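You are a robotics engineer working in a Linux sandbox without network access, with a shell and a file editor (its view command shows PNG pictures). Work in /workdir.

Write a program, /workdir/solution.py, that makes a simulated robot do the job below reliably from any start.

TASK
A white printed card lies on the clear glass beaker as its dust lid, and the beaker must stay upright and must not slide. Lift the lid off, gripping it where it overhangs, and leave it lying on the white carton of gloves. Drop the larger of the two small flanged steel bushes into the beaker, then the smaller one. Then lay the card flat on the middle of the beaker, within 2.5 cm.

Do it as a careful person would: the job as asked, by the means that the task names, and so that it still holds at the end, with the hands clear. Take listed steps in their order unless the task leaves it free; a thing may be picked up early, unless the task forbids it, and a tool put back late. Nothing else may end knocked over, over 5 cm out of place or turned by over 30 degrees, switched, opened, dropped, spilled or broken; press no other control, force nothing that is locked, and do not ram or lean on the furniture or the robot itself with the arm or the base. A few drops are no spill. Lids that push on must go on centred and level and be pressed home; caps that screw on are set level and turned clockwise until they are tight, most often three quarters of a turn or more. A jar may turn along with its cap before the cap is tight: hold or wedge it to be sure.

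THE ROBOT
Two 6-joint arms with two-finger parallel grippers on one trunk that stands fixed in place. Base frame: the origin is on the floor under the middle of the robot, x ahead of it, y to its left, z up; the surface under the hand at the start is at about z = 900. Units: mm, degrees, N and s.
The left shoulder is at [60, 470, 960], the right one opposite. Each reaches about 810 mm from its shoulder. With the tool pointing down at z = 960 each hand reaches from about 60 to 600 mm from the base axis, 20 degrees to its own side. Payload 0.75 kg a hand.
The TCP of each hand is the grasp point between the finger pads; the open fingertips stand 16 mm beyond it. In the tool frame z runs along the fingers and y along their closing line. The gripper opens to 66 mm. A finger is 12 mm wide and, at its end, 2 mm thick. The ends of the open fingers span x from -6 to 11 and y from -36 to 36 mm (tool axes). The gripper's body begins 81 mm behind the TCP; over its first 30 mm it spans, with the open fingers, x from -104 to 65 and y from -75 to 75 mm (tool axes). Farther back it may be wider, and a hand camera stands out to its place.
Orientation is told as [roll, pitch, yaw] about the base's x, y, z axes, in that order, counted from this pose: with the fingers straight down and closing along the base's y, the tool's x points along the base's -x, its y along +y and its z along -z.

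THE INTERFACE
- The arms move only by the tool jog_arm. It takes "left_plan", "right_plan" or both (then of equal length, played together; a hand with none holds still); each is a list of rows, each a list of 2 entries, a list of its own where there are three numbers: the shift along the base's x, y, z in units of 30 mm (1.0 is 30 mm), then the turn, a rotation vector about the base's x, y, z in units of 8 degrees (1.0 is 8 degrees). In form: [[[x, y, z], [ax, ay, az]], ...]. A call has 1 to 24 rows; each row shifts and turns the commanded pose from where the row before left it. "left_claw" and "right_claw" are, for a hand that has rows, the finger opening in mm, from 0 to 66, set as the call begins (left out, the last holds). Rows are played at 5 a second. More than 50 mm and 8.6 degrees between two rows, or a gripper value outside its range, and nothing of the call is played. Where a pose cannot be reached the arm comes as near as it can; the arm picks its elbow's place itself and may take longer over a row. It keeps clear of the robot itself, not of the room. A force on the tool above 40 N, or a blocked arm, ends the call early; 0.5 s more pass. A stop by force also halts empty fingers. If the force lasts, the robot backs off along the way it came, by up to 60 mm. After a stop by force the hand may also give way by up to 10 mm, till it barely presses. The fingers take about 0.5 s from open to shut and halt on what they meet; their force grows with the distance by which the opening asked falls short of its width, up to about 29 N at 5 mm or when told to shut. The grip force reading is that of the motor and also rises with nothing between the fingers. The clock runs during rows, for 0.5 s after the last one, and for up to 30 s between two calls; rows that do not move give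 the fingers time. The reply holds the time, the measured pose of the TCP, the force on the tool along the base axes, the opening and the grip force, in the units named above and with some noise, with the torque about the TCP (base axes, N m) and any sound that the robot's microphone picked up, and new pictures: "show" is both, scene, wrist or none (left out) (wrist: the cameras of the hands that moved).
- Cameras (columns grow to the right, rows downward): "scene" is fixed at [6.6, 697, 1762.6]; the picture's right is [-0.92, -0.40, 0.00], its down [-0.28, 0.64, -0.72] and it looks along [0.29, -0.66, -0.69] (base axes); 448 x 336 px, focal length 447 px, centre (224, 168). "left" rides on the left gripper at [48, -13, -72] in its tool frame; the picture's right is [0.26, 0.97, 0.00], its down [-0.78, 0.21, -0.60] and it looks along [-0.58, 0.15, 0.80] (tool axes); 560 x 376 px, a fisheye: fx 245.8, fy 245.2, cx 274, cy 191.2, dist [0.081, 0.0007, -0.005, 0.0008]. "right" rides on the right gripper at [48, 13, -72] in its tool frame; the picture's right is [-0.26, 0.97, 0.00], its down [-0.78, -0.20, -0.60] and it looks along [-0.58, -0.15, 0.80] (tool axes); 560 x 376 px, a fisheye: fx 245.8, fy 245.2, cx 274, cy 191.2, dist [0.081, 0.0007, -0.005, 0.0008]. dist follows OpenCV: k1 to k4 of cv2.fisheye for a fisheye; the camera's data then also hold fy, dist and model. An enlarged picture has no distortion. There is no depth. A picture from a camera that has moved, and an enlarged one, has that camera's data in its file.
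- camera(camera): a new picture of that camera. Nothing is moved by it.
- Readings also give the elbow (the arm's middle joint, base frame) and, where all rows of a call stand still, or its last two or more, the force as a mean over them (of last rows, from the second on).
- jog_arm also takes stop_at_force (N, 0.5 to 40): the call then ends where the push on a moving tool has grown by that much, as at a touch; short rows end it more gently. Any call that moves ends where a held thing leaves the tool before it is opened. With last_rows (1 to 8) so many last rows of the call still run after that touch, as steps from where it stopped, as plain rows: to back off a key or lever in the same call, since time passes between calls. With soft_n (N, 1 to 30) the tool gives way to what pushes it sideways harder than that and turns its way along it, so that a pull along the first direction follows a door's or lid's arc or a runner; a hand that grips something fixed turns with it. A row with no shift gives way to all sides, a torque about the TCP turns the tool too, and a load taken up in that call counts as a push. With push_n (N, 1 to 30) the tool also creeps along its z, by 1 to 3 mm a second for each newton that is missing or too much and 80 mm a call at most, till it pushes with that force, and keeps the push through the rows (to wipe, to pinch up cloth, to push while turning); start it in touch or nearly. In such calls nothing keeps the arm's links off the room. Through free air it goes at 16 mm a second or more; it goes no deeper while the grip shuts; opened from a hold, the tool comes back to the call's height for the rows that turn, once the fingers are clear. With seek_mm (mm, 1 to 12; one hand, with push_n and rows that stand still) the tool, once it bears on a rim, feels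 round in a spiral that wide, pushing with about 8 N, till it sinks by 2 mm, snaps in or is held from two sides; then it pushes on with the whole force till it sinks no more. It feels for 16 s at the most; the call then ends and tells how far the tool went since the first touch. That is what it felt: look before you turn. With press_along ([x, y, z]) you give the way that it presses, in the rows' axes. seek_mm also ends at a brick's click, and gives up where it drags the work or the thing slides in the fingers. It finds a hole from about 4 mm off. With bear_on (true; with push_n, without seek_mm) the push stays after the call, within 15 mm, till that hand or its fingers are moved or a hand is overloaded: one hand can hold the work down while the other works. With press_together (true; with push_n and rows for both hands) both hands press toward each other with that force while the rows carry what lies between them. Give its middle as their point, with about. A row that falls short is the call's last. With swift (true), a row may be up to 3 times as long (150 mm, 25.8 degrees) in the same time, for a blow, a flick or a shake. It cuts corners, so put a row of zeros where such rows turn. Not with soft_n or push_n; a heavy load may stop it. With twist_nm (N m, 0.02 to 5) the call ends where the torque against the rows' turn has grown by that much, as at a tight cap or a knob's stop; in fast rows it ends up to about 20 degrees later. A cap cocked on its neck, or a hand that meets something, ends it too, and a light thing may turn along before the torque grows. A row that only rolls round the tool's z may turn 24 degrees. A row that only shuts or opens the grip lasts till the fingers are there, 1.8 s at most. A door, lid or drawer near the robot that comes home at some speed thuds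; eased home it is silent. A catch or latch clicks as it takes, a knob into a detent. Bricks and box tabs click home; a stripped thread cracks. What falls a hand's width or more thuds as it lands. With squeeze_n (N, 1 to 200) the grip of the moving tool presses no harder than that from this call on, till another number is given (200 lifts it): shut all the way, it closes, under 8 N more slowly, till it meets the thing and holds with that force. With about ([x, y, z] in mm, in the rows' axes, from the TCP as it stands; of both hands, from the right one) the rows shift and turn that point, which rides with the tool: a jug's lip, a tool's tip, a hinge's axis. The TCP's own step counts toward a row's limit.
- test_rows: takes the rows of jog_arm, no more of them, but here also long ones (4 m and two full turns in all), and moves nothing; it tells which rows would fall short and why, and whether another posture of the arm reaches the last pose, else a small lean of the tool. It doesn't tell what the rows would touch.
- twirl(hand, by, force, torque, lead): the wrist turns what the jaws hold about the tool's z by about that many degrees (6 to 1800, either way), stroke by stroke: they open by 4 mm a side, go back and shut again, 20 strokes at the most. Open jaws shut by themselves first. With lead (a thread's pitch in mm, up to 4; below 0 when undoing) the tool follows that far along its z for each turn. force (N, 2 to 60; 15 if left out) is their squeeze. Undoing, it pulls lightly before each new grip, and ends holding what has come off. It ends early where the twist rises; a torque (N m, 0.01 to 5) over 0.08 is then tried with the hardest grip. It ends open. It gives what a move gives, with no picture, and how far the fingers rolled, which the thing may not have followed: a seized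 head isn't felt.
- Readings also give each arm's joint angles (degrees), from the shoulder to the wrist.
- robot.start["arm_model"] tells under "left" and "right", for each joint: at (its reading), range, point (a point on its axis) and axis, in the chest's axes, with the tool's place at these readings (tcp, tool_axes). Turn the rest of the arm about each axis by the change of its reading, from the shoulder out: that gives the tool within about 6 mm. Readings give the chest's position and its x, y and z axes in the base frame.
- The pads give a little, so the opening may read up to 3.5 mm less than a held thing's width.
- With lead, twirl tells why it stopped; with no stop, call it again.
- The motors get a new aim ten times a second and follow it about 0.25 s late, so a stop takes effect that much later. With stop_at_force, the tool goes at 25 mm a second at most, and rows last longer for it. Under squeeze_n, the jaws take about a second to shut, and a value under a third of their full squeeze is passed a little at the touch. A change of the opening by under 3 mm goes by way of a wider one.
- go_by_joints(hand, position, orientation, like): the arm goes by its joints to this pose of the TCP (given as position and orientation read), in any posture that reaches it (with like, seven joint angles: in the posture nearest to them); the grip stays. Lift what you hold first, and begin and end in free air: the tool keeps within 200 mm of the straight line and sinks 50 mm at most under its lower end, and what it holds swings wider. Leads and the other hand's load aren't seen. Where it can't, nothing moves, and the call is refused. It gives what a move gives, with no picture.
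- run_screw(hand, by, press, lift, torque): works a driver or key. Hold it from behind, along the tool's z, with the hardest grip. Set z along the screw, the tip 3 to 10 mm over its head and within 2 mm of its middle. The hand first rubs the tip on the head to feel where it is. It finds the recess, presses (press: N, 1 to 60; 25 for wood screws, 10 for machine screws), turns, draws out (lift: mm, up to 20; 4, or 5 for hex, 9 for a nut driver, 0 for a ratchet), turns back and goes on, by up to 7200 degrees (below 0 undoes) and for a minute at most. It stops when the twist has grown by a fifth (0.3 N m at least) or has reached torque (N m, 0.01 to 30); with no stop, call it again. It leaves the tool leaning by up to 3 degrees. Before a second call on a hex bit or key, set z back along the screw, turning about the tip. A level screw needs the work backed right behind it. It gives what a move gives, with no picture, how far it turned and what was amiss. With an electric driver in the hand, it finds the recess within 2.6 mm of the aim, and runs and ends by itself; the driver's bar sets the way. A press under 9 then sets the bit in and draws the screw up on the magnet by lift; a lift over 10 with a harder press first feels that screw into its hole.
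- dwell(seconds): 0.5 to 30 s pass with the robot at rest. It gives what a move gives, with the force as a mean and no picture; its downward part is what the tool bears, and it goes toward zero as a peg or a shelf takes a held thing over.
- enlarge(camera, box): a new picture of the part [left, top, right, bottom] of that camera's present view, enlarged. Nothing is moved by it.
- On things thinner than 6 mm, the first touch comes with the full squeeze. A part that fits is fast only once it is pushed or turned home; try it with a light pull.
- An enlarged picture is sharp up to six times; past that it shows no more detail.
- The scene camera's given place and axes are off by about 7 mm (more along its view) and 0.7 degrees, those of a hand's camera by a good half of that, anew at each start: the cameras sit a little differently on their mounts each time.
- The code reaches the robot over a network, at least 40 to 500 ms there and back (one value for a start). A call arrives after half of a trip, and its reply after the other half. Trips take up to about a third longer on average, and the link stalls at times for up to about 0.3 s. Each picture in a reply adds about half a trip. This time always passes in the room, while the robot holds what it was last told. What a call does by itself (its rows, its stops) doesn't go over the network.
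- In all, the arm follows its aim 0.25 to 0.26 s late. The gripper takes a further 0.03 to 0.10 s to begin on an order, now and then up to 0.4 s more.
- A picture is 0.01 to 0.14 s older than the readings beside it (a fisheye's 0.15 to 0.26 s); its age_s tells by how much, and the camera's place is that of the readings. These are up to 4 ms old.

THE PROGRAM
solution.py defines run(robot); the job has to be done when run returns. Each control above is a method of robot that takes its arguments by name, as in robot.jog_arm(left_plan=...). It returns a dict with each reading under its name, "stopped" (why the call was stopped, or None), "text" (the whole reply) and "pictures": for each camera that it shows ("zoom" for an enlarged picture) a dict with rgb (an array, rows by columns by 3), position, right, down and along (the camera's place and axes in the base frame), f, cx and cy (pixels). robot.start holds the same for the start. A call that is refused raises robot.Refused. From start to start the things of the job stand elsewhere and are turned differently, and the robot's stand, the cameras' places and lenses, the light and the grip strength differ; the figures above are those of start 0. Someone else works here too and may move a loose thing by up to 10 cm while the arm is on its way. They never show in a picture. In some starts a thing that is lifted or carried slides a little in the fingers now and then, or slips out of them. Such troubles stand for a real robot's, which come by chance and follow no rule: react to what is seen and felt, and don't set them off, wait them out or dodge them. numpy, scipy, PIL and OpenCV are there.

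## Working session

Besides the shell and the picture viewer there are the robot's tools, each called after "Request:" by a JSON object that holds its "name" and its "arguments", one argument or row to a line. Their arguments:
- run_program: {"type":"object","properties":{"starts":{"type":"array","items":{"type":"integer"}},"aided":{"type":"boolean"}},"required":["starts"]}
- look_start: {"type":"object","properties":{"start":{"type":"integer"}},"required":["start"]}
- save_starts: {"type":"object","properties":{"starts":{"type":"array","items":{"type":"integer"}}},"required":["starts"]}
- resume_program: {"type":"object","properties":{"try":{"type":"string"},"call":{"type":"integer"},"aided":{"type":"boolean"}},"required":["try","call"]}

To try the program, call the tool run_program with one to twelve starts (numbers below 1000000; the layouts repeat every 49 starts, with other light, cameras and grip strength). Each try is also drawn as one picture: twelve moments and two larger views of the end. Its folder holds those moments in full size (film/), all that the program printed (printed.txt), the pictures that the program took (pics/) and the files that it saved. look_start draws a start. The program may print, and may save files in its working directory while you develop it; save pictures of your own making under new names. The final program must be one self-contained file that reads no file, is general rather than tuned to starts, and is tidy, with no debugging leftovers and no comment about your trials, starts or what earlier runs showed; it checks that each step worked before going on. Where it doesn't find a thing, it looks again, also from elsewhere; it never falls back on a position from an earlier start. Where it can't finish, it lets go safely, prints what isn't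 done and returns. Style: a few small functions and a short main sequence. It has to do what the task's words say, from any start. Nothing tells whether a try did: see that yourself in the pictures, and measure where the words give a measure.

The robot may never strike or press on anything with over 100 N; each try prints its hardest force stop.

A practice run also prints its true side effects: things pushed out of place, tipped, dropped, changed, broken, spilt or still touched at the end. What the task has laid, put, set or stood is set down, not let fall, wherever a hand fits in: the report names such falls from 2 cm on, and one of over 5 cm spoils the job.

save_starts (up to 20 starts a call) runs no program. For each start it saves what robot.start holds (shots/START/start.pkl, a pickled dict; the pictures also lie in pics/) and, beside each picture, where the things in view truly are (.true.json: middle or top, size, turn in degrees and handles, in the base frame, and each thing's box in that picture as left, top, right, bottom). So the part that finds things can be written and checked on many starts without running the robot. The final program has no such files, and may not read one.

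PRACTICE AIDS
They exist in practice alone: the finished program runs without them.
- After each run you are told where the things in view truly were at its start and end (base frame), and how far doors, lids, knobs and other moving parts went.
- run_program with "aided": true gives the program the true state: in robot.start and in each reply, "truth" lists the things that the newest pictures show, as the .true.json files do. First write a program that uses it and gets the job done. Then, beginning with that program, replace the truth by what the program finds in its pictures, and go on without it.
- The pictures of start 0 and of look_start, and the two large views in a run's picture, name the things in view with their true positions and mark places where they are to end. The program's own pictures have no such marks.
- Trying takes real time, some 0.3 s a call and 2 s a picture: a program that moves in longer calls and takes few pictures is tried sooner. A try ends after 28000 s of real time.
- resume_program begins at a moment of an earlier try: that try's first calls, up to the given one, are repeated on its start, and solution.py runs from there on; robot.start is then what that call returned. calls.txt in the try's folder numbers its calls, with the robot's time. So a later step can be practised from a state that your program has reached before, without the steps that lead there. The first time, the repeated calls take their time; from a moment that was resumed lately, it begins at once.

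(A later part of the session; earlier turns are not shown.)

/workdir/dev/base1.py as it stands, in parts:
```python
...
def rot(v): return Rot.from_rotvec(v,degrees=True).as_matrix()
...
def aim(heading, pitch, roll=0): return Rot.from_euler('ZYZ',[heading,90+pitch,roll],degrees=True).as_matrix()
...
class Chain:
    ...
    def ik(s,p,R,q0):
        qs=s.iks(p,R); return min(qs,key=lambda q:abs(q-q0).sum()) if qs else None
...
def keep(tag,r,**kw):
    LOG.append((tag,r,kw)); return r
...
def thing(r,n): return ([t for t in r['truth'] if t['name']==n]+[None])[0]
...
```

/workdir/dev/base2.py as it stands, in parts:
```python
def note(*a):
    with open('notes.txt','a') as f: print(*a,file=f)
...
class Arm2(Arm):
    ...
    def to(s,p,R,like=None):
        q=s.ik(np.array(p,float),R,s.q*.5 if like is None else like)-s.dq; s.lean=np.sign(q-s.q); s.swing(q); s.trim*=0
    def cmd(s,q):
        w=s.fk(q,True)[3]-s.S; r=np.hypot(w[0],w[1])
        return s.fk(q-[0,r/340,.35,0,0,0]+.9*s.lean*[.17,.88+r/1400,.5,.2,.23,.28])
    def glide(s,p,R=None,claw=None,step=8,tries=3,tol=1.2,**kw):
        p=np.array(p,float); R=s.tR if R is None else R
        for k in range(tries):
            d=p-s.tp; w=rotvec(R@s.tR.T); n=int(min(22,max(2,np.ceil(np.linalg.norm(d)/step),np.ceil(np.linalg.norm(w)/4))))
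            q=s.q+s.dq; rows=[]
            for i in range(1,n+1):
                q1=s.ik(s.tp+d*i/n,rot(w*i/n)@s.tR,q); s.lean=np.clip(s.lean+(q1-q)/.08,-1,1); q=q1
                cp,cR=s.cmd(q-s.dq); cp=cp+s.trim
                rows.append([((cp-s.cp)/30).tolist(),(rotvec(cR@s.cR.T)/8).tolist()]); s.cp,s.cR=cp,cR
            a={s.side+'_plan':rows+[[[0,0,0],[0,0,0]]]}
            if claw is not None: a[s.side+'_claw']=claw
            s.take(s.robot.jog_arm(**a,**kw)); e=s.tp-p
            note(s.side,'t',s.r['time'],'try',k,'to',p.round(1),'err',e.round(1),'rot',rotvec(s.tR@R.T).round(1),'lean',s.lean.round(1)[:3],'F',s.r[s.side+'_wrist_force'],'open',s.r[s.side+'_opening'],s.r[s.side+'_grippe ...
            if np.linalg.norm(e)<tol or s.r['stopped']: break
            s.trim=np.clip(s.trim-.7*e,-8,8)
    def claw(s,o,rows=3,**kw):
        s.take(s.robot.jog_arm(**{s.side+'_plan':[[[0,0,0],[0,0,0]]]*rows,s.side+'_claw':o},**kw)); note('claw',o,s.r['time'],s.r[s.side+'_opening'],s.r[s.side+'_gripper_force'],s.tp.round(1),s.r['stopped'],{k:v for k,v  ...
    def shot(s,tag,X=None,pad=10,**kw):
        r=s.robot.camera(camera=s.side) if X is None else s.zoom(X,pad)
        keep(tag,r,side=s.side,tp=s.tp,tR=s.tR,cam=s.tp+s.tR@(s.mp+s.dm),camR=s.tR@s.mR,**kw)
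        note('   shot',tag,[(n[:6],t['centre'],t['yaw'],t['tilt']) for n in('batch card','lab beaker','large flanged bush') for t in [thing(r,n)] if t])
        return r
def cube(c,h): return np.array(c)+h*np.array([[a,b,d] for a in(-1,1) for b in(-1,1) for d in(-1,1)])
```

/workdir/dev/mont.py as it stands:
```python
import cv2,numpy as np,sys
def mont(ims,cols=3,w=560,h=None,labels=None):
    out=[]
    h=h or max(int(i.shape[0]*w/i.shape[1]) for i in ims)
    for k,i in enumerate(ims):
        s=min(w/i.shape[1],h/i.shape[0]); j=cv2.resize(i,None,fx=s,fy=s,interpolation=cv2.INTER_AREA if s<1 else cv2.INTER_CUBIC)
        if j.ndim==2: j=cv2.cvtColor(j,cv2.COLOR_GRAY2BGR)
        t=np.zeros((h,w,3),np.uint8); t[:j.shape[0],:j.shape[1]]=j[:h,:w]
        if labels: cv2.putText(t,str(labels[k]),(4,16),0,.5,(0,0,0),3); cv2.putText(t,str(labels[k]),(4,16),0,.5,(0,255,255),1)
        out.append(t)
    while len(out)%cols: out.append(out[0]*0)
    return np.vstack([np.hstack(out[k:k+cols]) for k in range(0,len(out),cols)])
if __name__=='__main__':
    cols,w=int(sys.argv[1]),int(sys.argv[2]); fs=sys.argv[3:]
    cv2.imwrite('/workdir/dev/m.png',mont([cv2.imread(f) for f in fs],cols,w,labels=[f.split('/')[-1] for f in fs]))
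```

```bash
cd /workdir; cat runs/007_start3/notes.txt | paste - - - - ; cat > dev/t7.py <<'E'
import sys; sys.path.insert(0,'dev')
from base1 import *
L=[k for t,r,k in pickle.load(open(sys.argv[1]+'/log.pkl','rb')) if t=='m']
for k in L[:18]+L[40:52]: print(round(np.linalg.norm(k['d'])),k['q'][1:3].round(),'dq',k['dq'][:3].round(1),'e',k['e'].round(2),'ep',k['ep'].round(1),'drift',k['drift'].round(1))
print(np.std([k['ep'] for k in L],0),np.std([k['drift'] for k in L],0))
E
python3 dev/t7.py runs/007_start3
```

```text
swung [ 0.13 -2.01 -9.13]	dwell [ 0.93 -1.31 -8.43]	dwell [ 1.13 -1.01 -8.13]	dwell [ 1.33 -0.81 -7.93]
zero [ 1.43 -0.81 -8.03]	zero [ 1.53 -0.71 -8.03]	zero [ 1.63 -0.71 -8.03]	moved -30 [ 2.33 -0.11 -7.43]
dwell [ 2.33  0.09 -8.43]	dwell [ 2.33  0.19 -8.93]	dwell [ 2.23  0.29 -9.13]	zero [ 2.23  0.39 -9.33]
zero [ 2.23  0.39 -9.53]	zero [ 2.23  0.49 -9.63]	zero [  2.33   0.49 -10.03]	moved 30 [  1.63   0.29 -12.13]
dwell [  1.73   0.49 -11.53]	dwell [  1.83   0.49 -11.13]	dwell [  2.03   0.39 -10.73]	zero [  2.13   0.39 -10.63]
zero [  2.13   0.39 -10.63]	zero [  2.13   0.39 -10.53]	zero [  2.23   0.39 -10.53]	swung [ 0.4   0.03 -6.66]
dwell [ 0.7   0.13 -6.16]	dwell [ 0.7   0.33 -6.06]	dwell [ 0.7   0.53 -6.06]	zero [ 0.7   0.63 -6.06]
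zero [ 0.7   0.63 -6.06]	zero [ 0.6   0.63 -6.16]	moved -30 [  3.4    4.13 -21.66]	dwell [  3.2    3.83 -21.46]
dwell [  3.     3.63 -21.16]	dwell [  2.9    3.43 -20.86]	zero [  2.8    3.43 -20.66]	zero [  2.8    3.33 -20.46]
zero [  2.8    3.63 -19.96]	zero [  2.7    3.53 -19.76]	moved 30 [ 0.4   0.53 -6.46]	dwell [ 0.5   0.73 -6.16]
dwell [ 0.6   0.83 -6.06]	dwell [ 0.7   0.93 -6.06]	zero [ 0.8   1.03 -6.06]	zero [ 0.8   1.03 -6.16]
zero [ 0.9   1.13 -6.26]	zero [ 1.    1.13 -6.26]		
2 [12. 75.] dq [-0.3 -1.   2.9] e [-0.01  0.38 -0.54 -0.63  0.23  0.22] ep [ 1.5  0.1 -1.6] drift [-0.1 -0.1 -0.1]
2 [12. 75.] dq [ 0.  -0.2  0.2] e [-0.   -0.22 -0.04 -0.3  -0.03 -0.11] ep [-0.5 -0.7  1.5] drift [-0.1  0.   0. ]
5 [13. 75.] dq [-0.5  0.4  0.2] e [-0.05 -0.07  0.16 -0.39  0.09  0.33] ep [-0.1 -1.  -1.6] drift [0.  0.  0.2]
40 [10. 80.] dq [-5.2 -2.8  4.8] e [-0.02  0.04  0.14 -0.15 -0.07  0.04] ep [ 0.4 -0.4 -1.7] drift [ 0.  -0.1  0. ]
2 [ 9. 81.] dq [-0.1 -0.3  0.7] e [-0.06 -0.03  0.18 -0.26 -0.01  0.1 ] ep [ 0.1 -0.9 -1.7] drift [-0.1  0.1  0.2]
15 [11. 79.] dq [ 1.5  1.9 -2.1] e [-0.01  0.04 -0.05 -0.34  0.07  0.16] ep [ 0.1 -0.4 -1. ] drift [0.  0.  0.1]
5 [12. 78.] dq [-0.5  0.7 -1. ] e [-0.07  0.02 -0.   -0.19  0.13  0.14] ep [ 0.1 -0.7 -0.8] drift [0.  0.  0.2]
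15 [12. 75.] dq [ 1.2  0.4 -2.7] e [-0.07 -0.02  0.01 -0.41  0.19  0.26] ep [-0.1 -1.  -1.2] drift [-0.1  0.   0.2]
15 [11. 80.] dq [ 0.6 -1.   4.3] e [-0.01 -0.04  0.18 -0.28 -0.06 -0.16] ep [-0.  -0.5 -1.6] drift [0.  0.  0.2]
5 [11. 80.] dq [ 0.6  0.1 -0.2] e [-0.03 -0.08 -0.31 -0.53  0.22  0.25] ep [-0.3 -0.7  1.2] drift [-0.1  0.  -0.1]
2 [11. 80.] dq [-0.3  0.   0.2] e [-0.03 -0.02  0.25 -0.33 -0.01  0.19] ep [-0.  -0.8 -2.5] drift [-0.1  0.   0.2]
40 [15. 70.] dq [-3.7  3.5 -9.5] e [-0.09 -0.03  0.16 -0.25  0.08  0.18] ep [ 0.1 -1.  -1.6] drift [0.  0.  0.1]
5 [16. 69.] dq [ 0.1  1.  -1.5] e [ 0.01 -0.31  0.28 -0.41 -0.19  0.3 ] ep [-0.6 -0.9 -0. ] drift [0.  0.  0.1]
40 [10. 82.] dq [-2.8 -5.3 12.2] e [-0.04 -0.11  0.23 -0.16  0.05 -0.28] ep [-0.6 -0.7 -1.1] drift [0.  0.  0.1]
40 [ 4. 85.] dq [-0.1 -5.9  2.9] e [-0.04 -0.04  0.13 -0.37  0.17  0.01] ep [-0.5 -0.8 -1.7] drift [0.  0.  0.1]
40 [ 3. 89.] dq [ 5.7 -1.4  4. ] e [ 0.13 -0.07  0.23 -0.17 -0.12 -0.22] ep [-0.8  0.4 -1.4] drift [0.  0.  0.1]
40 [-1. 87.] dq [-2.3 -3.3 -2.2] e [-0.05 -0.24  0.26 -0.18  0.14 -0.09] ep [-1.4 -0.9 -0.5] drift [0.  0.  0.1]
2 [-1. 87.] dq [0.1 0.1 0.4] e [ 0.08  0.01  0.09 -0.24  0.2  -0.15] ep [-1.   0.3 -1.5] drift [0.  0.  0.1]
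40 [34. 21.] dq [ -0.8  13.3 -26.5] e [-0.01  0.46 -0.96  0.01  0.6  -0.02] ep [-0.  -0.1  0.2] drift [ 0.6  0.6 -1.4]
2 [33. 24.] dq [-0.1 -1.9  4. ] e [ 0.08  0.91  0.02 -0.09 -0.12  0.07] ep [ 2.   2.9 -8.4] drift [-0.3 -0.4  0.3]
5 [31. 27.] dq [-0.2 -2.   3. ] e [ 0.08  0.28 -1.05 -0.04  0.56  0.06] ep [-0.7  0.2  2.6] drift [0. 0. 0.]
15 [26. 38.] dq [-1.2 -5.6 11.4] e [-0.    0.49 -0.31  0.08  0.22  0.1 ] ep [ 0.6  1.  -2.9] drift [ 0.  -0.1  0.3]
5 [25. 40.] dq [-0.4 -1.7  2.7] e [ 0.06  0.18 -0.18 -0.02  0.2   0.05] ep [-0.3  0.4 -0.8] drift [ 0.  -0.1  0.1]
5 [23. 42.] dq [-0.2 -1.6  2.4] e [-0.    0.46 -0.53  0.01  0.47 -0.  ] ep [ 0.4  0.4 -1.5] drift [ 0.1  0.1 -0.4]
15 [19. 51.] dq [-0.5 -5.   9.2] e [ 0.01  0.17  0.3   0.06 -0.26  0.1 ] ep [ 0.4  0.9 -3. ] drift [0.  0.  0.2]
40 [24. 34.] dq [ -0.3   5.7 -17.6] e [ 0.14 -0.2   0.29 -0.25  0.11  0.08] ep [-1.1 -0.7 -0. ] drift [ 0.  -0.1  0.1]
5 [26. 30.] dq [-0.3  2.4 -4.6] e [ 0.1  -0.16 -0.11 -0.28  0.28  0.12] ep [-1.  -1.1  1.7] drift [0.  0.  0.1]
40 [13. 56.] dq [  1.8 -13.4  25.9] e [ 0.09 -0.05  0.23 -0.07 -0.19  0.18] ep [-0.3  0.5 -0.8] drift [-0.3 -0.4  0. ]
40 [17. 54.] dq [ 2.6  4.5 -2. ] e [ 0.02  0.2  -0.46  0.06  0.26  0.1 ] ep [0.  0.6 0.8] drift [-0.1  0.   0. ]
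2 [17. 54.] dq [ 0.  -0.4  1. ] e [ 0.02  0.05  0.32  0.01 -0.17  0.03] ep [-0.1  0.3 -2.2] drift [0.  0.  0.1]
[0.71 0.7  1.78] [0.14 0.13 0.3 ]
```

```bash
cd /workdir; python3 - <<'E'
s=open('dev/base2.py').read()
s=s.replace("""for i in range(1,n+1):
                q1=s.ik(s.tp+d*i/n,rot(w*i/n)@s.tR,q); s.lean=np.clip(s.lean+(q1-q)/.08,-1,1); q=q1
""","""for i in list(range(1,n+1))+[n,n,0]:
                if i: q1=s.ik(s.tp+d*i/n,rot(w*i/n)@s.tR,q); s.lean=np.clip(s.lean+(q1-q)/.08,-1,1); q=q1
                else: s.lean*=0
""").replace("rows+[[[0,0,0],[0,0,0]]]}","rows}").replace("min(22,","min(21,").replace("r/340,.35","r/340,.45").replace("'lean',s.lean.round(1)[:3],","").replace("tol=1.2","tol=1.6").replace("for k in range(tries):","s.trim*=0\n        for k in range(tries):")
open('dev/base2.py','w').write(s)
E
cat dev/base1.py dev/base2.py > solution.py; cat >> solution.py <<'E'
def main(robot):
    keep('start',robot.start); card=thing(robot.start,'batch card'); C=np.array(card['centre'])
    a,b=Arm2(robot,'right'),Arm2(robot,'left')
    a.claw(34)
    R=aim(92,20,90); u=rot([0,0,92])[:,0]; G=C-u*60+[0,0,2]
    a.to(G-R[:,2]*50+[0,0,120],R)
    b.to([385,-10,1140],aim(-25,25,0)); b.glide([385,-10,1010])
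    W=cube(C-u*30,45)
    a.glide(G-R[:,2]*50,R); a.shot('pre')
    a.glide(G,R,step=5); a.shot('in'); b.shot('w',W)
    a.claw(16); b.shot('w',W)
    a.glide(G+[0,0,15],R,step=3); b.shot('w',W)
    a.glide(G+[0,0,32]+u*4,R,step=3); b.shot('w',W)
    a.claw(0); b.shot('w',W); a.shot('held')
    a.glide(G+[0,0,70],R); b.shot('w',W+[0,0,30]); a.shot('held')
    a.glide(G+[0,0,70],aim(92,0,90)); b.shot('w',W+[0,0,30]); a.shot('held')
    robot.dwell(seconds=20);  b.shot('w',W+[0,0,30])
E
```

```text
(no output)
```

Request:
{"name": "run_program", "arguments": {
  "starts": [0],
  "aided": true
}}

```text
start 0: the program ran to its end; ended at 62 s after 29 calls; force stops 0; side effects: batch card is still touched; picture: runs/008_start0/film.png
truly, at the start (base frame, mm): batch card middle [490.0, -25.0, 996.0], turned 92.0 degrees; box of nitrile gloves middle [404.0, -339.0, 933.0], turned 161.0 degrees; large flanged bush middle [284.0, -19.0, 911.0], turned -169.0 degrees; lab beaker middle [488.0, -25.0, 947.0], turned 3.0 degrees; small flanged bush middle [275.0, 35.0, 910.0], turned 1.0 degrees; bench brush middle [400.0, 610.0, 917.0], turned 175.0 degrees; green pass bin middle [328.0, 300.0, 927.0], turned 90.0 degrees; green circuit board middle [584.0, -195.0, 910.0], turned 94.0 degrees; ink pad middle [603.0, 405.0, 908.0], turned -90.0 degrees; green circuit board middle [584.0, -121.0, 910.0], turned 86.0 degrees; cleaning sponge middle [570.0, 610.0, 916.0]; green circuit board middle [584.0, -269.0, 910.0], turned 93.0 degrees; blue board tray middle [613.0, -195.0, 904.0], turned 90.0 degrees; small silver module middle [583.0, -368.0, 918.0], turned 93.0 degrees; shims drawer middle [392.0, -265.0, 763.0], slid to 0.0 (shut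 0.0, open 340.0); green circuit board middle [642.0, -195.0, 910.0], turned 91.0 degrees
truly, at the end (base frame, mm): batch card middle [490.0, -20.0, 1073.0], turned 92.0 degrees; box of nitrile gloves middle [404.0, -339.0, 933.0], turned 161.0 degrees; large flanged bush middle [284.0, -19.0, 911.0], turned -169.0 degrees; lab beaker middle [488.0, -25.0, 947.0], turned 2.0 degrees; small flanged bush middle [275.0, 35.0, 910.0], turned 1.0 degrees; green circuit board middle [584.0, -121.0, 910.0], turned 86.0 degrees; green circuit board middle [584.0, -195.0, 910.0], turned 94.0 degrees; green circuit board middle [642.0, -121.0, 910.0], turned 92.0 degrees; blue board tray middle [613.0, -195.0, 904.0], turned 90.0 degrees; red reject bin middle [563.0, 130.0, 927.0], turned 90.0 degrees; green circuit board middle [642.0, -195.0, 910.0], turned 91.0 degrees; tools drawer middle [392.0, 176.0, 763.0], slid to 0.0 (shut 0.0, open 340.0); green pass bin middle [328.0, 300.0, 927.0], turned 90.0 degrees; shims drawer middle [392.0, -265.0, 763.0], slid to 0.0 (shut 0.0, open 340.0); marking press lever middle [813.0, 41.0, 1172.0], turned to -0.0 degrees (shut 0.0, open 80.0); press ram middle [815.0, 75.0, 1064.0], slid to -0.0 (shut -1.0, open 52.0)
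truly, parts that move: shims drawer slides from 0 (shut) to 340 (open) mm: 0 at the start, 0 to 0 on the way, 0 at the end; marking press lever turns from 0 (shut) to 80 (open) degrees: -0 at the start, -0 to -0 on the way, -0 at the end; tools drawer slides from 0 (shut) to 340 (open) mm: 0 at the start, 0 to 0 on the way, 0 at the end; press ram slides from -1 (shut) to 52 (open) mm: -0 at the start, -0 to -0 on the way, -0 at the end
```

```bash
cd /workdir; sed "s/, ('large.*//; s/ None.*//" runs/008_start0/notes.txt | cut -c1-170; cd runs/008_start0/pics; python3 ../../../dev/mont.py 4 440 $(ls *.png | grep -v ^000)
```

```text
claw 34 1.5 33.9 0.0 [ 301.1 -183.4 1181.6]
left t 10.4 try 0 to [ 385.  -10. 1010.] err [-0.5 -1.1 -0.6] rot [-0.2  0.3 -0. ] F [0.9, -4.4, -2.0] open 66.0 0.1
right t 14.7 try 0 to [ 493.7 -131.9 1015.1] err [ 1.1 -1.2 -0.6] rot [-0.3 -0.1  0. ] F [3.8, 1.0, -1.6] open 33.9 0.1
right t 16.5 try 1 to [ 493.7 -131.9 1015.1] err [ 0.2 -0.2 -0.3] rot [-0.3 -0.1  0.2] F [4.7, 0.5, -1.3] open 33.9 0.0
   shot pre [('batch ', [490.0, -25.0, 996.0], 92.0, 0), ('lab be', [488.0, -25.0, 947.0], 3.0, 0)
right t 20.4 try 0 to [492.1 -85.  998. ] err [ 1.1 -0.9 -0.8] rot [-0.1 -0.1  0. ] F [-1.7, 0.0, -0.5] open 33.9 0.1
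right t 22.2 try 1 to [492.1 -85.  998. ] err [0.2 0.2 0.7] rot [-0.  -0.4  0.1] F [6.1, 3.2, -0.1] open 33.9 0.0
   shot in [('batch ', [490.0, -25.0, 996.0], 92.0, 0), ('lab be', [488.0, -25.0, 947.0], 3.0, 0)
   shot w [('batch ', [490.0, -25.0, 996.0], 92.0, 0), ('lab be', [488.0, -25.0, 947.0], 3.0, 0)
claw 16 24.5 15.9 0.1 [492.2 -84.8 998.8]
   shot w [('batch ', [490.0, -25.0, 996.0], 92.0, 0), ('lab be', [488.0, -25.0, 947.0], 3.0, 0)
right t 27.3 try 0 to [ 492.1  -85.  1013. ] err [ 0.3 -0.5  0.3] rot [-0.4 -0.2  0.1] F [-4.4, 0.0, -0.9] open 15.9 0.1
   shot w [('batch ', [490.0, -25.0, 999.0], 92.0, 5), ('lab be', [488.0, -25.0, 947.0], 3.0, 0)
right t 30.2 try 0 to [ 492.  -81. 1030.] err [ 0.6 -2.  -0.1] rot [-0.4 -0.2  0.2] F [-1.5, -0.4, -1.7] open 15.9 0.1
right t 32.0 try 1 to [ 492.  -81. 1030.] err [ 0.2 -1.3  0.5] rot [-0.3 -0.1  0.3] F [-7.6, -4.9, -2.8] open 15.9 0.1
   shot w [('batch ', [490.0, -21.0, 1005.0], 92.0, 16), ('lab be', [488.0, -25.0, 947.0], 2.0, 0)
claw 0 33.9 1.2 28.8 [ 492.4  -81.9 1031.1]
   shot w [('batch ', [490.0, -19.0, 1011.0], 92.0, 17), ('lab be', [488.0, -25.0, 947.0], 2.0, 0)
   shot held [('batch ', [490.0, -19.0, 1011.0], 92.0, 17), ('lab be', [488.0, -25.0, 947.0], 2.0, 0)
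right t 37.1 try 0 to [ 492.1  -85.  1068. ] err [ 0.1 -0.2  1. ] rot [-0.3 -0.4  0.2] F [1.6, 2.9, -1.5] open 1.2 28.9
   shot w [('batch ', [490.0, -22.0, 1049.0], 92.0, 17), ('lab be', [488.0, -25.0, 947.0], 2.0, 0)
   shot held [('batch ', [490.0, -22.0, 1049.0], 92.0, 17), ('lab be', [488.0, -25.0, 947.0], 2.0, 0)
right t 40.4 try 0 to [ 492.1  -85.  1068. ] err [ 0.7 -0.1  0.1] rot [-0.3 -0.1  0.1] F [3.1, 2.1, 0.4] open 1.2 28.7
   shot w [('batch ', [490.0, -19.0, 1072.0], 92.0, 3), ('lab be', [488.0, -25.0, 947.0], 2.0, 0)
   shot held [('batch ', [490.0, -19.0, 1072.0], 92.0, 3), ('lab be', [488.0, -25.0, 947.0], 2.0, 0)
   shot w [('batch ', [490.0, -20.0, 1073.0], 92.0, 3), ('lab be', [488.0, -25.0, 947.0], 2.0, 0)
```

View /workdir/dev/m.png

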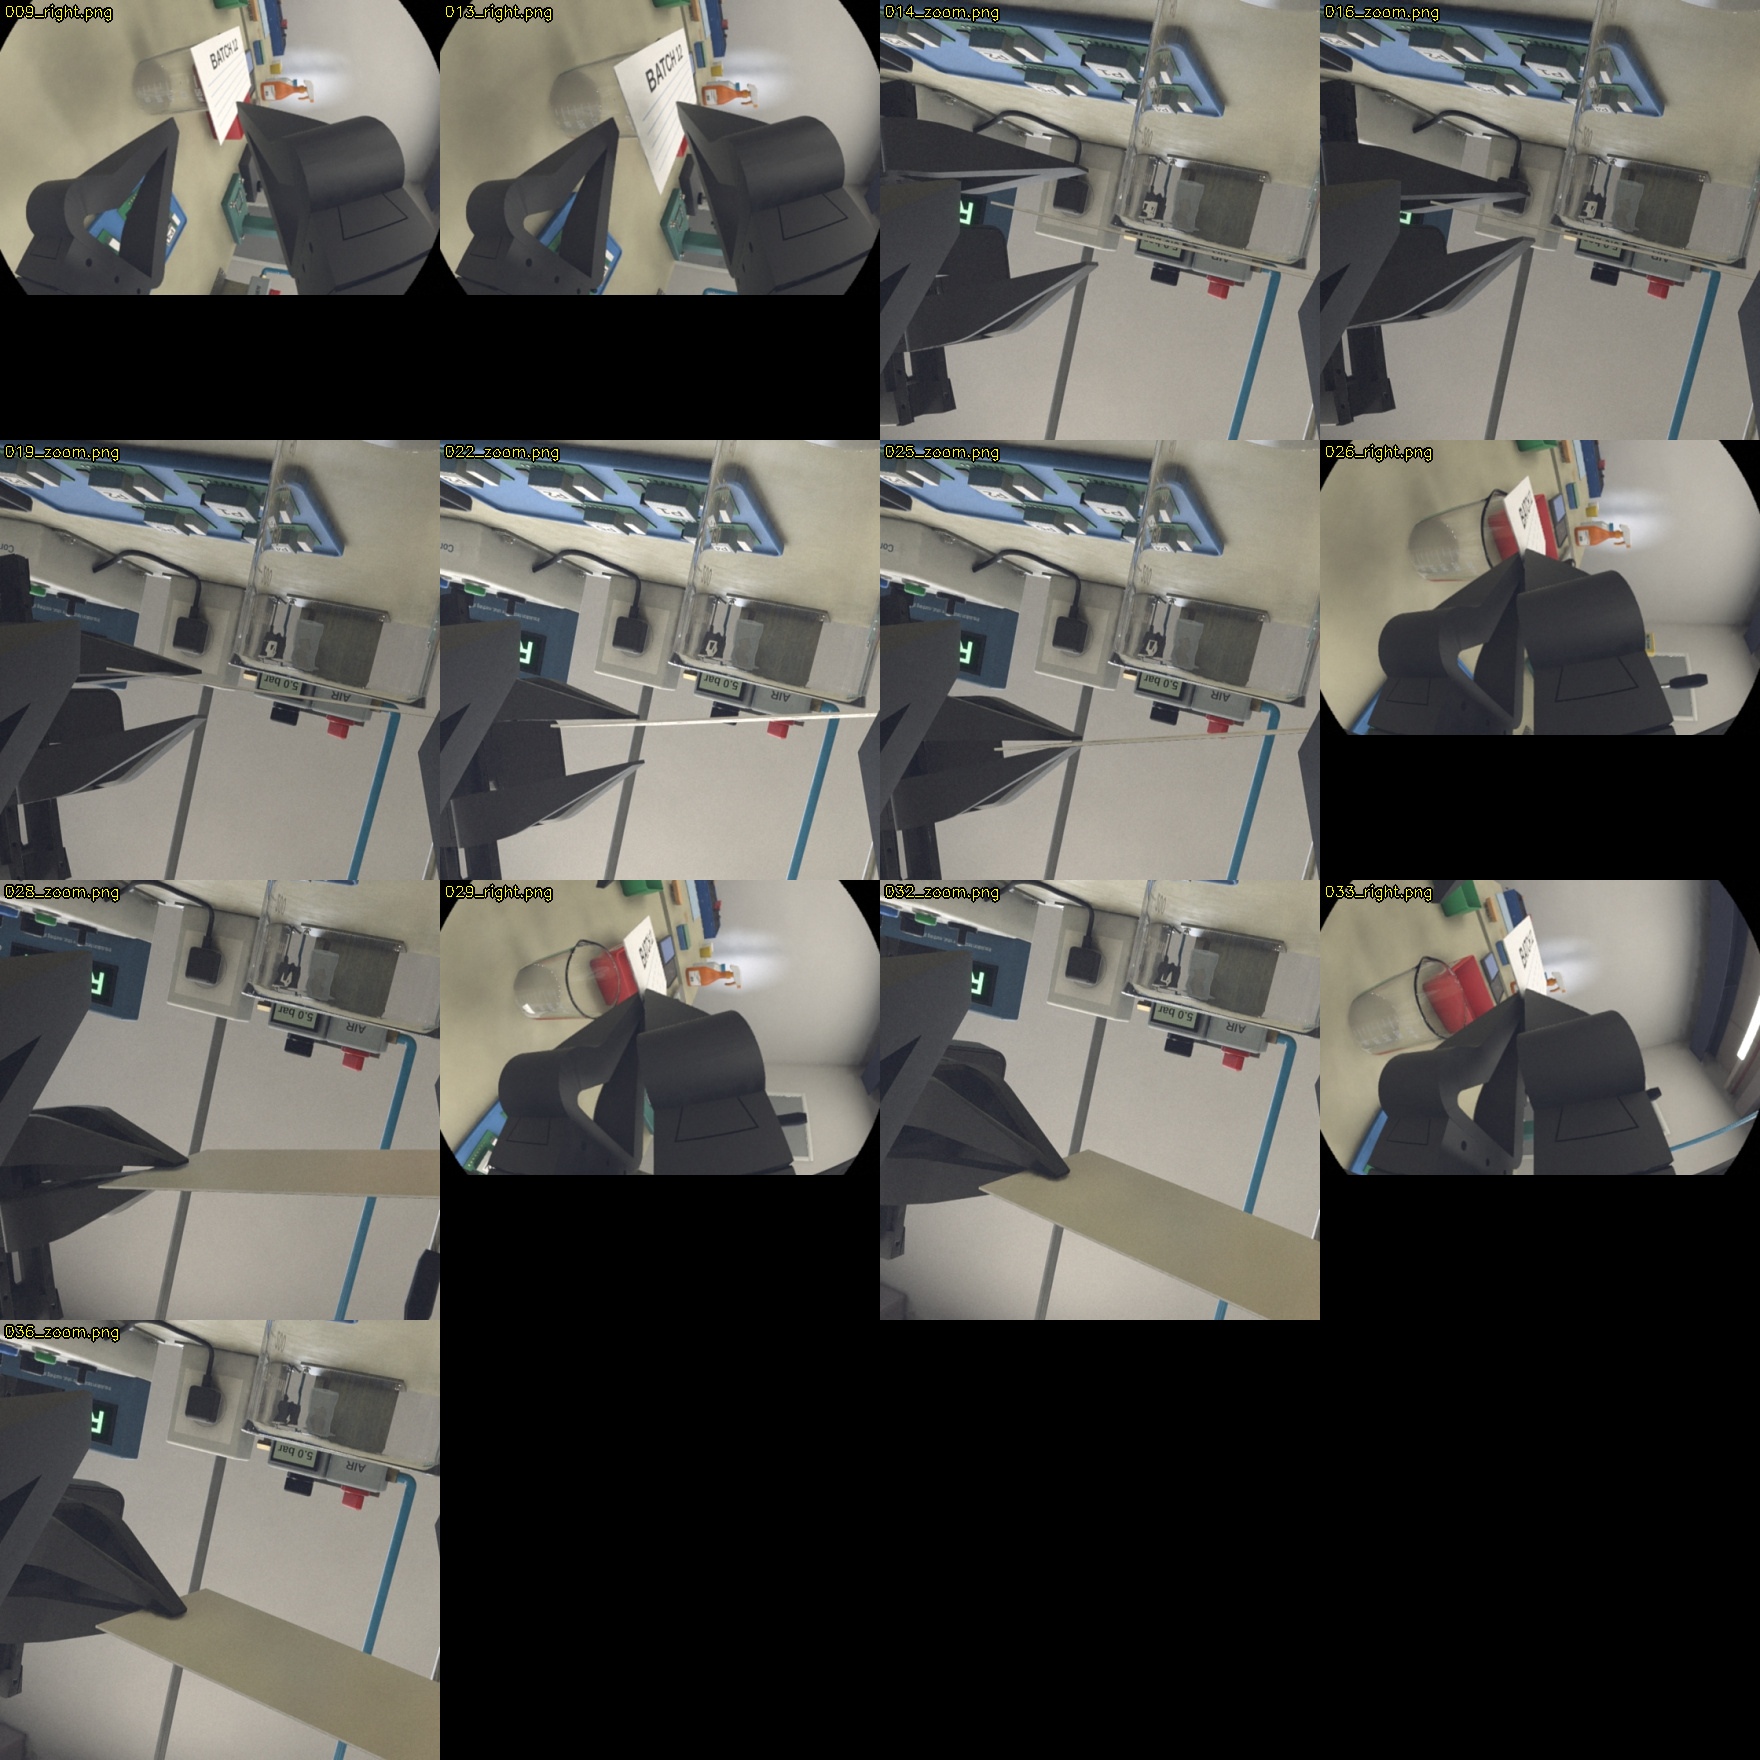

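```bash
cd /workdir; cat dev/base1.py dev/base2.py > solution.py; cat >> solution.py <<'E'
def main(robot):
    keep('start',robot.start); card=thing(robot.start,'batch card'); C=np.array(card['centre'])
    a,b=Arm2(robot,'right'),Arm2(robot,'left')
    def tr(): note('     ',[(n[:6],t['centre'],t['yaw'],t['tilt']) for n in('batch card','lab beaker','large flanged bush','small flanged bush') for t in [thing(a.r,n)] if t])
    a.claw(34)
    R=aim(92,38,90); u=rot([0,0,92])[:,0]; G=C-u*63+[0,0,2]; up=np.array([0,0,1.])
    a.to(G-R[:,2]*50+[0,0,120],R)
    a.glide(G-u*40+up*12,R)
    a.glide(G,R,step=5); a.claw(24); a.shot('in')
    for al in (5,10,15,20,25,30,35):
        s,c=np.sin(np.radians(al)),np.cos(np.radians(al)); a.glide(G+up*(12+98*s)+u*98*(1-c),R,step=3,tries=1); a.claw(24,10); tr()
    a.claw(0); tr(); a.glide(a.tp+up*70,R); tr()
    box=thing(robot.start,'box of nitrile gloves'); u=rot([0,0,71])[:,0]; R=aim(71,28,90); E=np.array(box['centre'])+[0,0,34]-u*(61+32)
    def arc(al): s,c=np.sin(np.radians(al)),np.cos(np.radians(al)); return E+up*127*s+u*127*(1-c)
    a.to(arc(28)+up*100,R); a.glide(arc(28)+up*8,R); a.shot('held'); tr()
    a.claw(20); tr()
    for al in (20,10,0): a.glide(arc(al)+up*10,R,step=3,tries=1); tr()
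    a.claw(34); a.glide(E+up*2,R,step=3); a.shot('laid'); tr(); a.glide(E-u*40+up*12,R); tr(); a.glide(a.tp+up*130,R)
    a.to([380,-300,1150],aim(20,80,0)); a.shot('carton'); a.shot('carton',cube(box['centre'],100))
    for n in('large flanged bush','small flanged bush'):
        B=np.array(thing(robot.start,n)['centre']); R=aim(63,80,0); a.claw(50)
        a.to(B+up*170,R); a.shot('bush',cube(B,20))
        a.glide(B+up*60,R);  a.shot('bush',cube(B,20))
        T=np.r_[B[:2],904]-R@[3,0,17]
        a.glide(T,R); a.claw(0); a.shot('grip',cube(B,25)); tr()
        a.glide(T+up*150,R); tr(); R=aim(46,55,0); T=C+[0,0,0]-R@[3,0,10]
        a.to(T+up*80,R); a.shot('over'); a.shot('over',cube(C-up*40,45)); a.glide(T-up*8,R); tr(); a.claw(34); note(a.r['text'][-300:]); tr(); a.glide(T+up*100,R); a.claw(66); tr(); a.shot('dropped',cube(C-up*40,45))
E
```

```text
(no output)
```

Request:
{"name": "run_program", "arguments": {
  "starts": [0],
  "aided": true
}}

```text
start 0: the program ran to its end; ended at 177 s after 87 calls; force stops 0; side effects: none; picture: runs/009_start0/film.png
truly, at the start (base frame, mm): batch card middle [490.0, -25.0, 996.0], turned 92.0 degrees; box of nitrile gloves middle [404.0, -339.0, 933.0], turned 161.0 degrees; large flanged bush middle [284.0, -19.0, 911.0], turned -169.0 degrees; lab beaker middle [488.0, -25.0, 947.0], turned 3.0 degrees; small flanged bush middle [275.0, 35.0, 910.0], turned 1.0 degrees; bench brush middle [400.0, 610.0, 917.0], turned 175.0 degrees; green pass bin middle [328.0, 300.0, 927.0], turned 90.0 degrees; green circuit board middle [584.0, -195.0, 910.0], turned 94.0 degrees; ink pad middle [603.0, 405.0, 908.0], turned -90.0 degrees; green circuit board middle [584.0, -121.0, 910.0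], turned 86.0 degrees; cleaning sponge middle [570.0, 610.0, 916.0]; green circuit board middle [584.0, -269.0, 910.0], turned 93.0 degrees; blue board tray middle [613.0, -195.0, 904.0], turned 90.0 degrees; small silver module middle [583.0, -368.0, 918.0], turned 93.0 degrees; shims drawer middle [392.0, -265.0, 763.0], slid to 0.0 (shut 0.0, open 340.0); green circuit board middle [642.0, -195.0, 910.0], turned 91.0 degrees
truly, at the end (base frame, mm): batch card middle [490.0, -20.0, 996.0], turned 92.0 degrees; box of nitrile gloves middle [404.0, -339.0, 933.0], turned 161.0 degrees; large flanged bush middle [493.0, -15.0, 1008.0], turned 169.0 degrees; lab beaker middle [489.0, -25.0, 947.0], turned 3.0 degrees; small flanged bush middle [518.0, 6.0, 1006.0], turned -46.0 degrees; green circuit board middle [584.0, -121.0, 910.0], turned 86.0 degrees; red reject bin middle [563.0, 130.0, 927.0], turned 90.0 degrees; green circuit board middle [642.0, -121.0, 910.0], turned 92.0 degrees; green circuit board middle [584.0, -195.0, 910.0], turned 94.0 degrees; blue board tray middle [613.0, -195.0, 904.0], turned 90.0 degrees; green circuit board middle [642.0, -195.0, 910.0], turned 91.0 degrees; bench brush middle [400.0, 610.0, 917.0], turned 175.0 degrees; green pass bin middle [328.0, 300.0, 927.0], turned 90.0 degrees; green circuit board middle [584.0, -269.0, 910.0], turned 93.0 degrees; marking press lever middle [813.0, 41.0, 1172.0], turned to -0.0 degrees (shut 0.0, open 80.0); press ram middle [815.0, 75.0, 1064.0], slid to -0.0 (shut -1.0, open 52.0)
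truly, parts that move: shims drawer slides from 0 (shut) to 340 (open) mm: 0 at the start, 0 to 0 on the way, 0 at the end; marking press lever turns from 0 (shut) to 80 (open) degrees: -0 at the start, -0 to -0 on the way, -0 at the end; press ram slides from -1 (shut) to 52 (open) mm: -0 at the start, -0 to -0 on the way, -0 at the end; tools drawer slides from 0 (shut) to 340 (open) mm: 0 at the start, 0 to 0 on the way, 0 at the end; packing drawer slides from 0 (shut) to 340 (open) mm: 0 at the start, 0 to 0 on the way, 0 at the end; spares drawer slides from 0 (shut) to 340 (open) mm: 0 at the start, 0 to 0 on the way, 0 at the end
```

```bash
cd /workdir; grep -v "^right t\|shot" runs/009_start0/notes.txt | sed "s/ None.*//" | cut -c1-200 | uniq | head -22;  grep -v "^right t\|shot" runs/009_start0/notes.txt | sed "s/ None.*//; s/.*('large/('large/" | uniq | tail -32 | grep -v "^right_\|^chest"; cd runs/009_start0/pics; python3 ../../../dev/mont.py 5 360 $(ls *.png | grep -v ^000 | tail -14)
```

```text
claw 34 1.5 33.9 0.0 [ 301.1 -183.4 1181.6]
claw 24 16.4 24.0 0.1 [492.8 -88.2 998.7]
claw 24 22.3 24.0 0.1 [ 493.1  -87.8 1017.9]
      [('batch ', [490.0, -23.0, 998.0], 92.0, 3), ('lab be', [488.0, -25.0, 947.0], 2.0, 0), ('large ', [284.0, -19.0, 911.0], -169.0, 0), ('small ', [275.0, 35.0, 910.0], 1.0, 0)]
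claw 24 27.2 24.0 0.1 [ 491.9  -86.9 1027.2]
      [('batch ', [489.0, -21.0, 1001.0], 92.0, 8), ('lab be', [488.0, -25.0, 947.0], 2.0, 0), ('large ', [284.0, -19.0, 911.0], -169.0, 0), ('small ', [275.0, 35.0, 910.0], 1.0, 0)]
claw 24 31.9 24.0 0.1 [ 492.5  -85.4 1035.4]
      [('batch ', [490.0, -20.0, 996.0], 92.0, 0), ('lab be', [488.0, -25.0, 947.0], 2.0, 0), ('large ', [284.0, -19.0, 911.0], -169.0, 0), ('small ', [275.0, 35.0, 910.0], 1.0, 0)]
claw 24 36.6 24.0 0.0 [ 492.2  -83.3 1042.3]
      [('batch ', [490.0, -20.0, 996.0], 92.0, 0), ('lab be', [488.0, -25.0, 947.0], 2.0, 0), ('large ', [284.0, -19.0, 911.0], -169.0, 0), ('small ', [275.0, 35.0, 910.0], 1.0, 0)]
claw 24 41.6 24.0 0.0 [ 493.1  -79.4 1050. ]
      [('batch ', [490.0, -20.0, 996.0], 92.0, 0), ('lab be', [488.0, -25.0, 947.0], 2.0, 0), ('large ', [284.0, -19.0, 911.0], -169.0, 0), ('small ', [275.0, 35.0, 910.0], 1.0, 0)]
claw 24 46.8 24.0 0.0 [ 491.4  -75.4 1058.2]
      [('batch ', [490.0, -20.0, 996.0], 92.0, 0), ('lab be', [488.0, -25.0, 947.0], 2.0, 0), ('large ', [284.0, -19.0, 911.0], -169.0, 0), ('small ', [275.0, 35.0, 910.0], 1.0, 0)]
claw 24 51.7 24.0 0.0 [ 490.9  -69.9 1066.1]
      [('batch ', [490.0, -20.0, 996.0], 92.0, 0), ('lab be', [488.0, -25.0, 947.0], 2.0, 0), ('large ', [284.0, -19.0, 911.0], -169.0, 0), ('small ', [275.0, 35.0, 910.0], 1.0, 0)]
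claw 0 53.3 0.0 22.8 [ 490.9  -69.9 1066.1]
      [('batch ', [490.0, -20.0, 996.0], 92.0, 0), ('lab be', [488.0, -25.0, 947.0], 2.0, 0), ('large ', [284.0, -19.0, 911.0], -169.0, 0), ('small ', [275.0, 35.0, 910.0], 1.0, 0)]
claw 20 72.0 20.1 0.0 [ 378.9 -413.  1032.8]
      [('batch ', [490.0, -20.0, 996.0], 92.0, 0), ('lab be', [488.0, -25.0, 947.0], 2.0, 0), ('large ', [284.0, -19.0, 911.0], -169.0, 0), ('small ', [275.0, 35.0, 910.0], 1.0, 0)]
claw 34 82.0 33.9 0.1 [ 373.6 -426.8  976.3]
      [('batch ', [490.0, -20.0, 996.0], 92.0, 0), ('lab be', [488.0, -25.0, 947.0], 2.0, 0), ('large ', [284.0, -19.0, 911.0], -169.0, 0), ('small ', [275.0, 35.0, 910.0], 1.0, 0)]
claw 50 103.2 50.1 0.0 [ 379.3 -301.3 1144.8]
claw 0 113.9 20.7 29.0 [283.4 -18.9 921.7]
('large ', [282.0, -18.0, 911.0], -169.0, 0), ('small ', [275.0, 35.0, 910.0], 1.0, 0)]
('large ', [283.0, -19.0, 1060.0], -169.0, 0), ('small ', [275.0, 35.0, 910.0], 1.0, 0)]
('large ', [491.0, -22.0, 1013.0], 171.0, 25), ('small ', [275.0, 35.0, 910.0], 1.0, 0)]
claw 34 130.6 34.2 1.6 [ 487.6  -27.5 1015. ]
: 34.2
right joints allow a turn about the tool's z of: [170.0, -170.0]
('large ', [491.0, -22.0, 1009.0], 174.0, 0), ('small ', [275.0, 35.0, 910.0], 1.0, 0)]
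claw 66 140.6 65.4 0.1 [ 487.7  -28.5 1108.7]
('large ', [491.0, -22.0, 1008.0], 174.0, 0), ('small ', [275.0, 35.0, 910.0], 1.0, 0)]
claw 50 142.5 49.5 0.0 [ 487.9  -28.6 1108.7]
claw 0 153.8 13.8 29.1 [274.9  34.6 922.1]
('large ', [491.0, -22.0, 1008.0], 174.0, 0), ('small ', [274.0, 36.0, 911.0], 0.0, 2)]
('large ', [491.0, -22.0, 1008.0], 174.0, 0), ('small ', [274.0, 36.0, 1058.0], -1.0, 2)]
('large ', [491.0, -22.0, 1008.0], 174.0, 0), ('small ', [492.0, -22.0, 1033.0], -21.0, 27)]
claw 34 171.5 34.2 0.1 [ 490.1  -27.7 1036.5]
: 34.2
right joints allow a turn about the tool's z of: [170.0, -170.0]
('large ', [490.0, -16.0, 1008.0], 169.0, 0), ('small ', [518.0, 6.0, 1006.0], -46.0, 93)]
claw 66 176.6 66.0 0.0 [ 487.1  -27.7 1104.9]
('large ', [493.0, -15.0, 1008.0], 169.0, 0), ('small ', [518.0, 6.0, 1006.0], -46.0, 93)]
```

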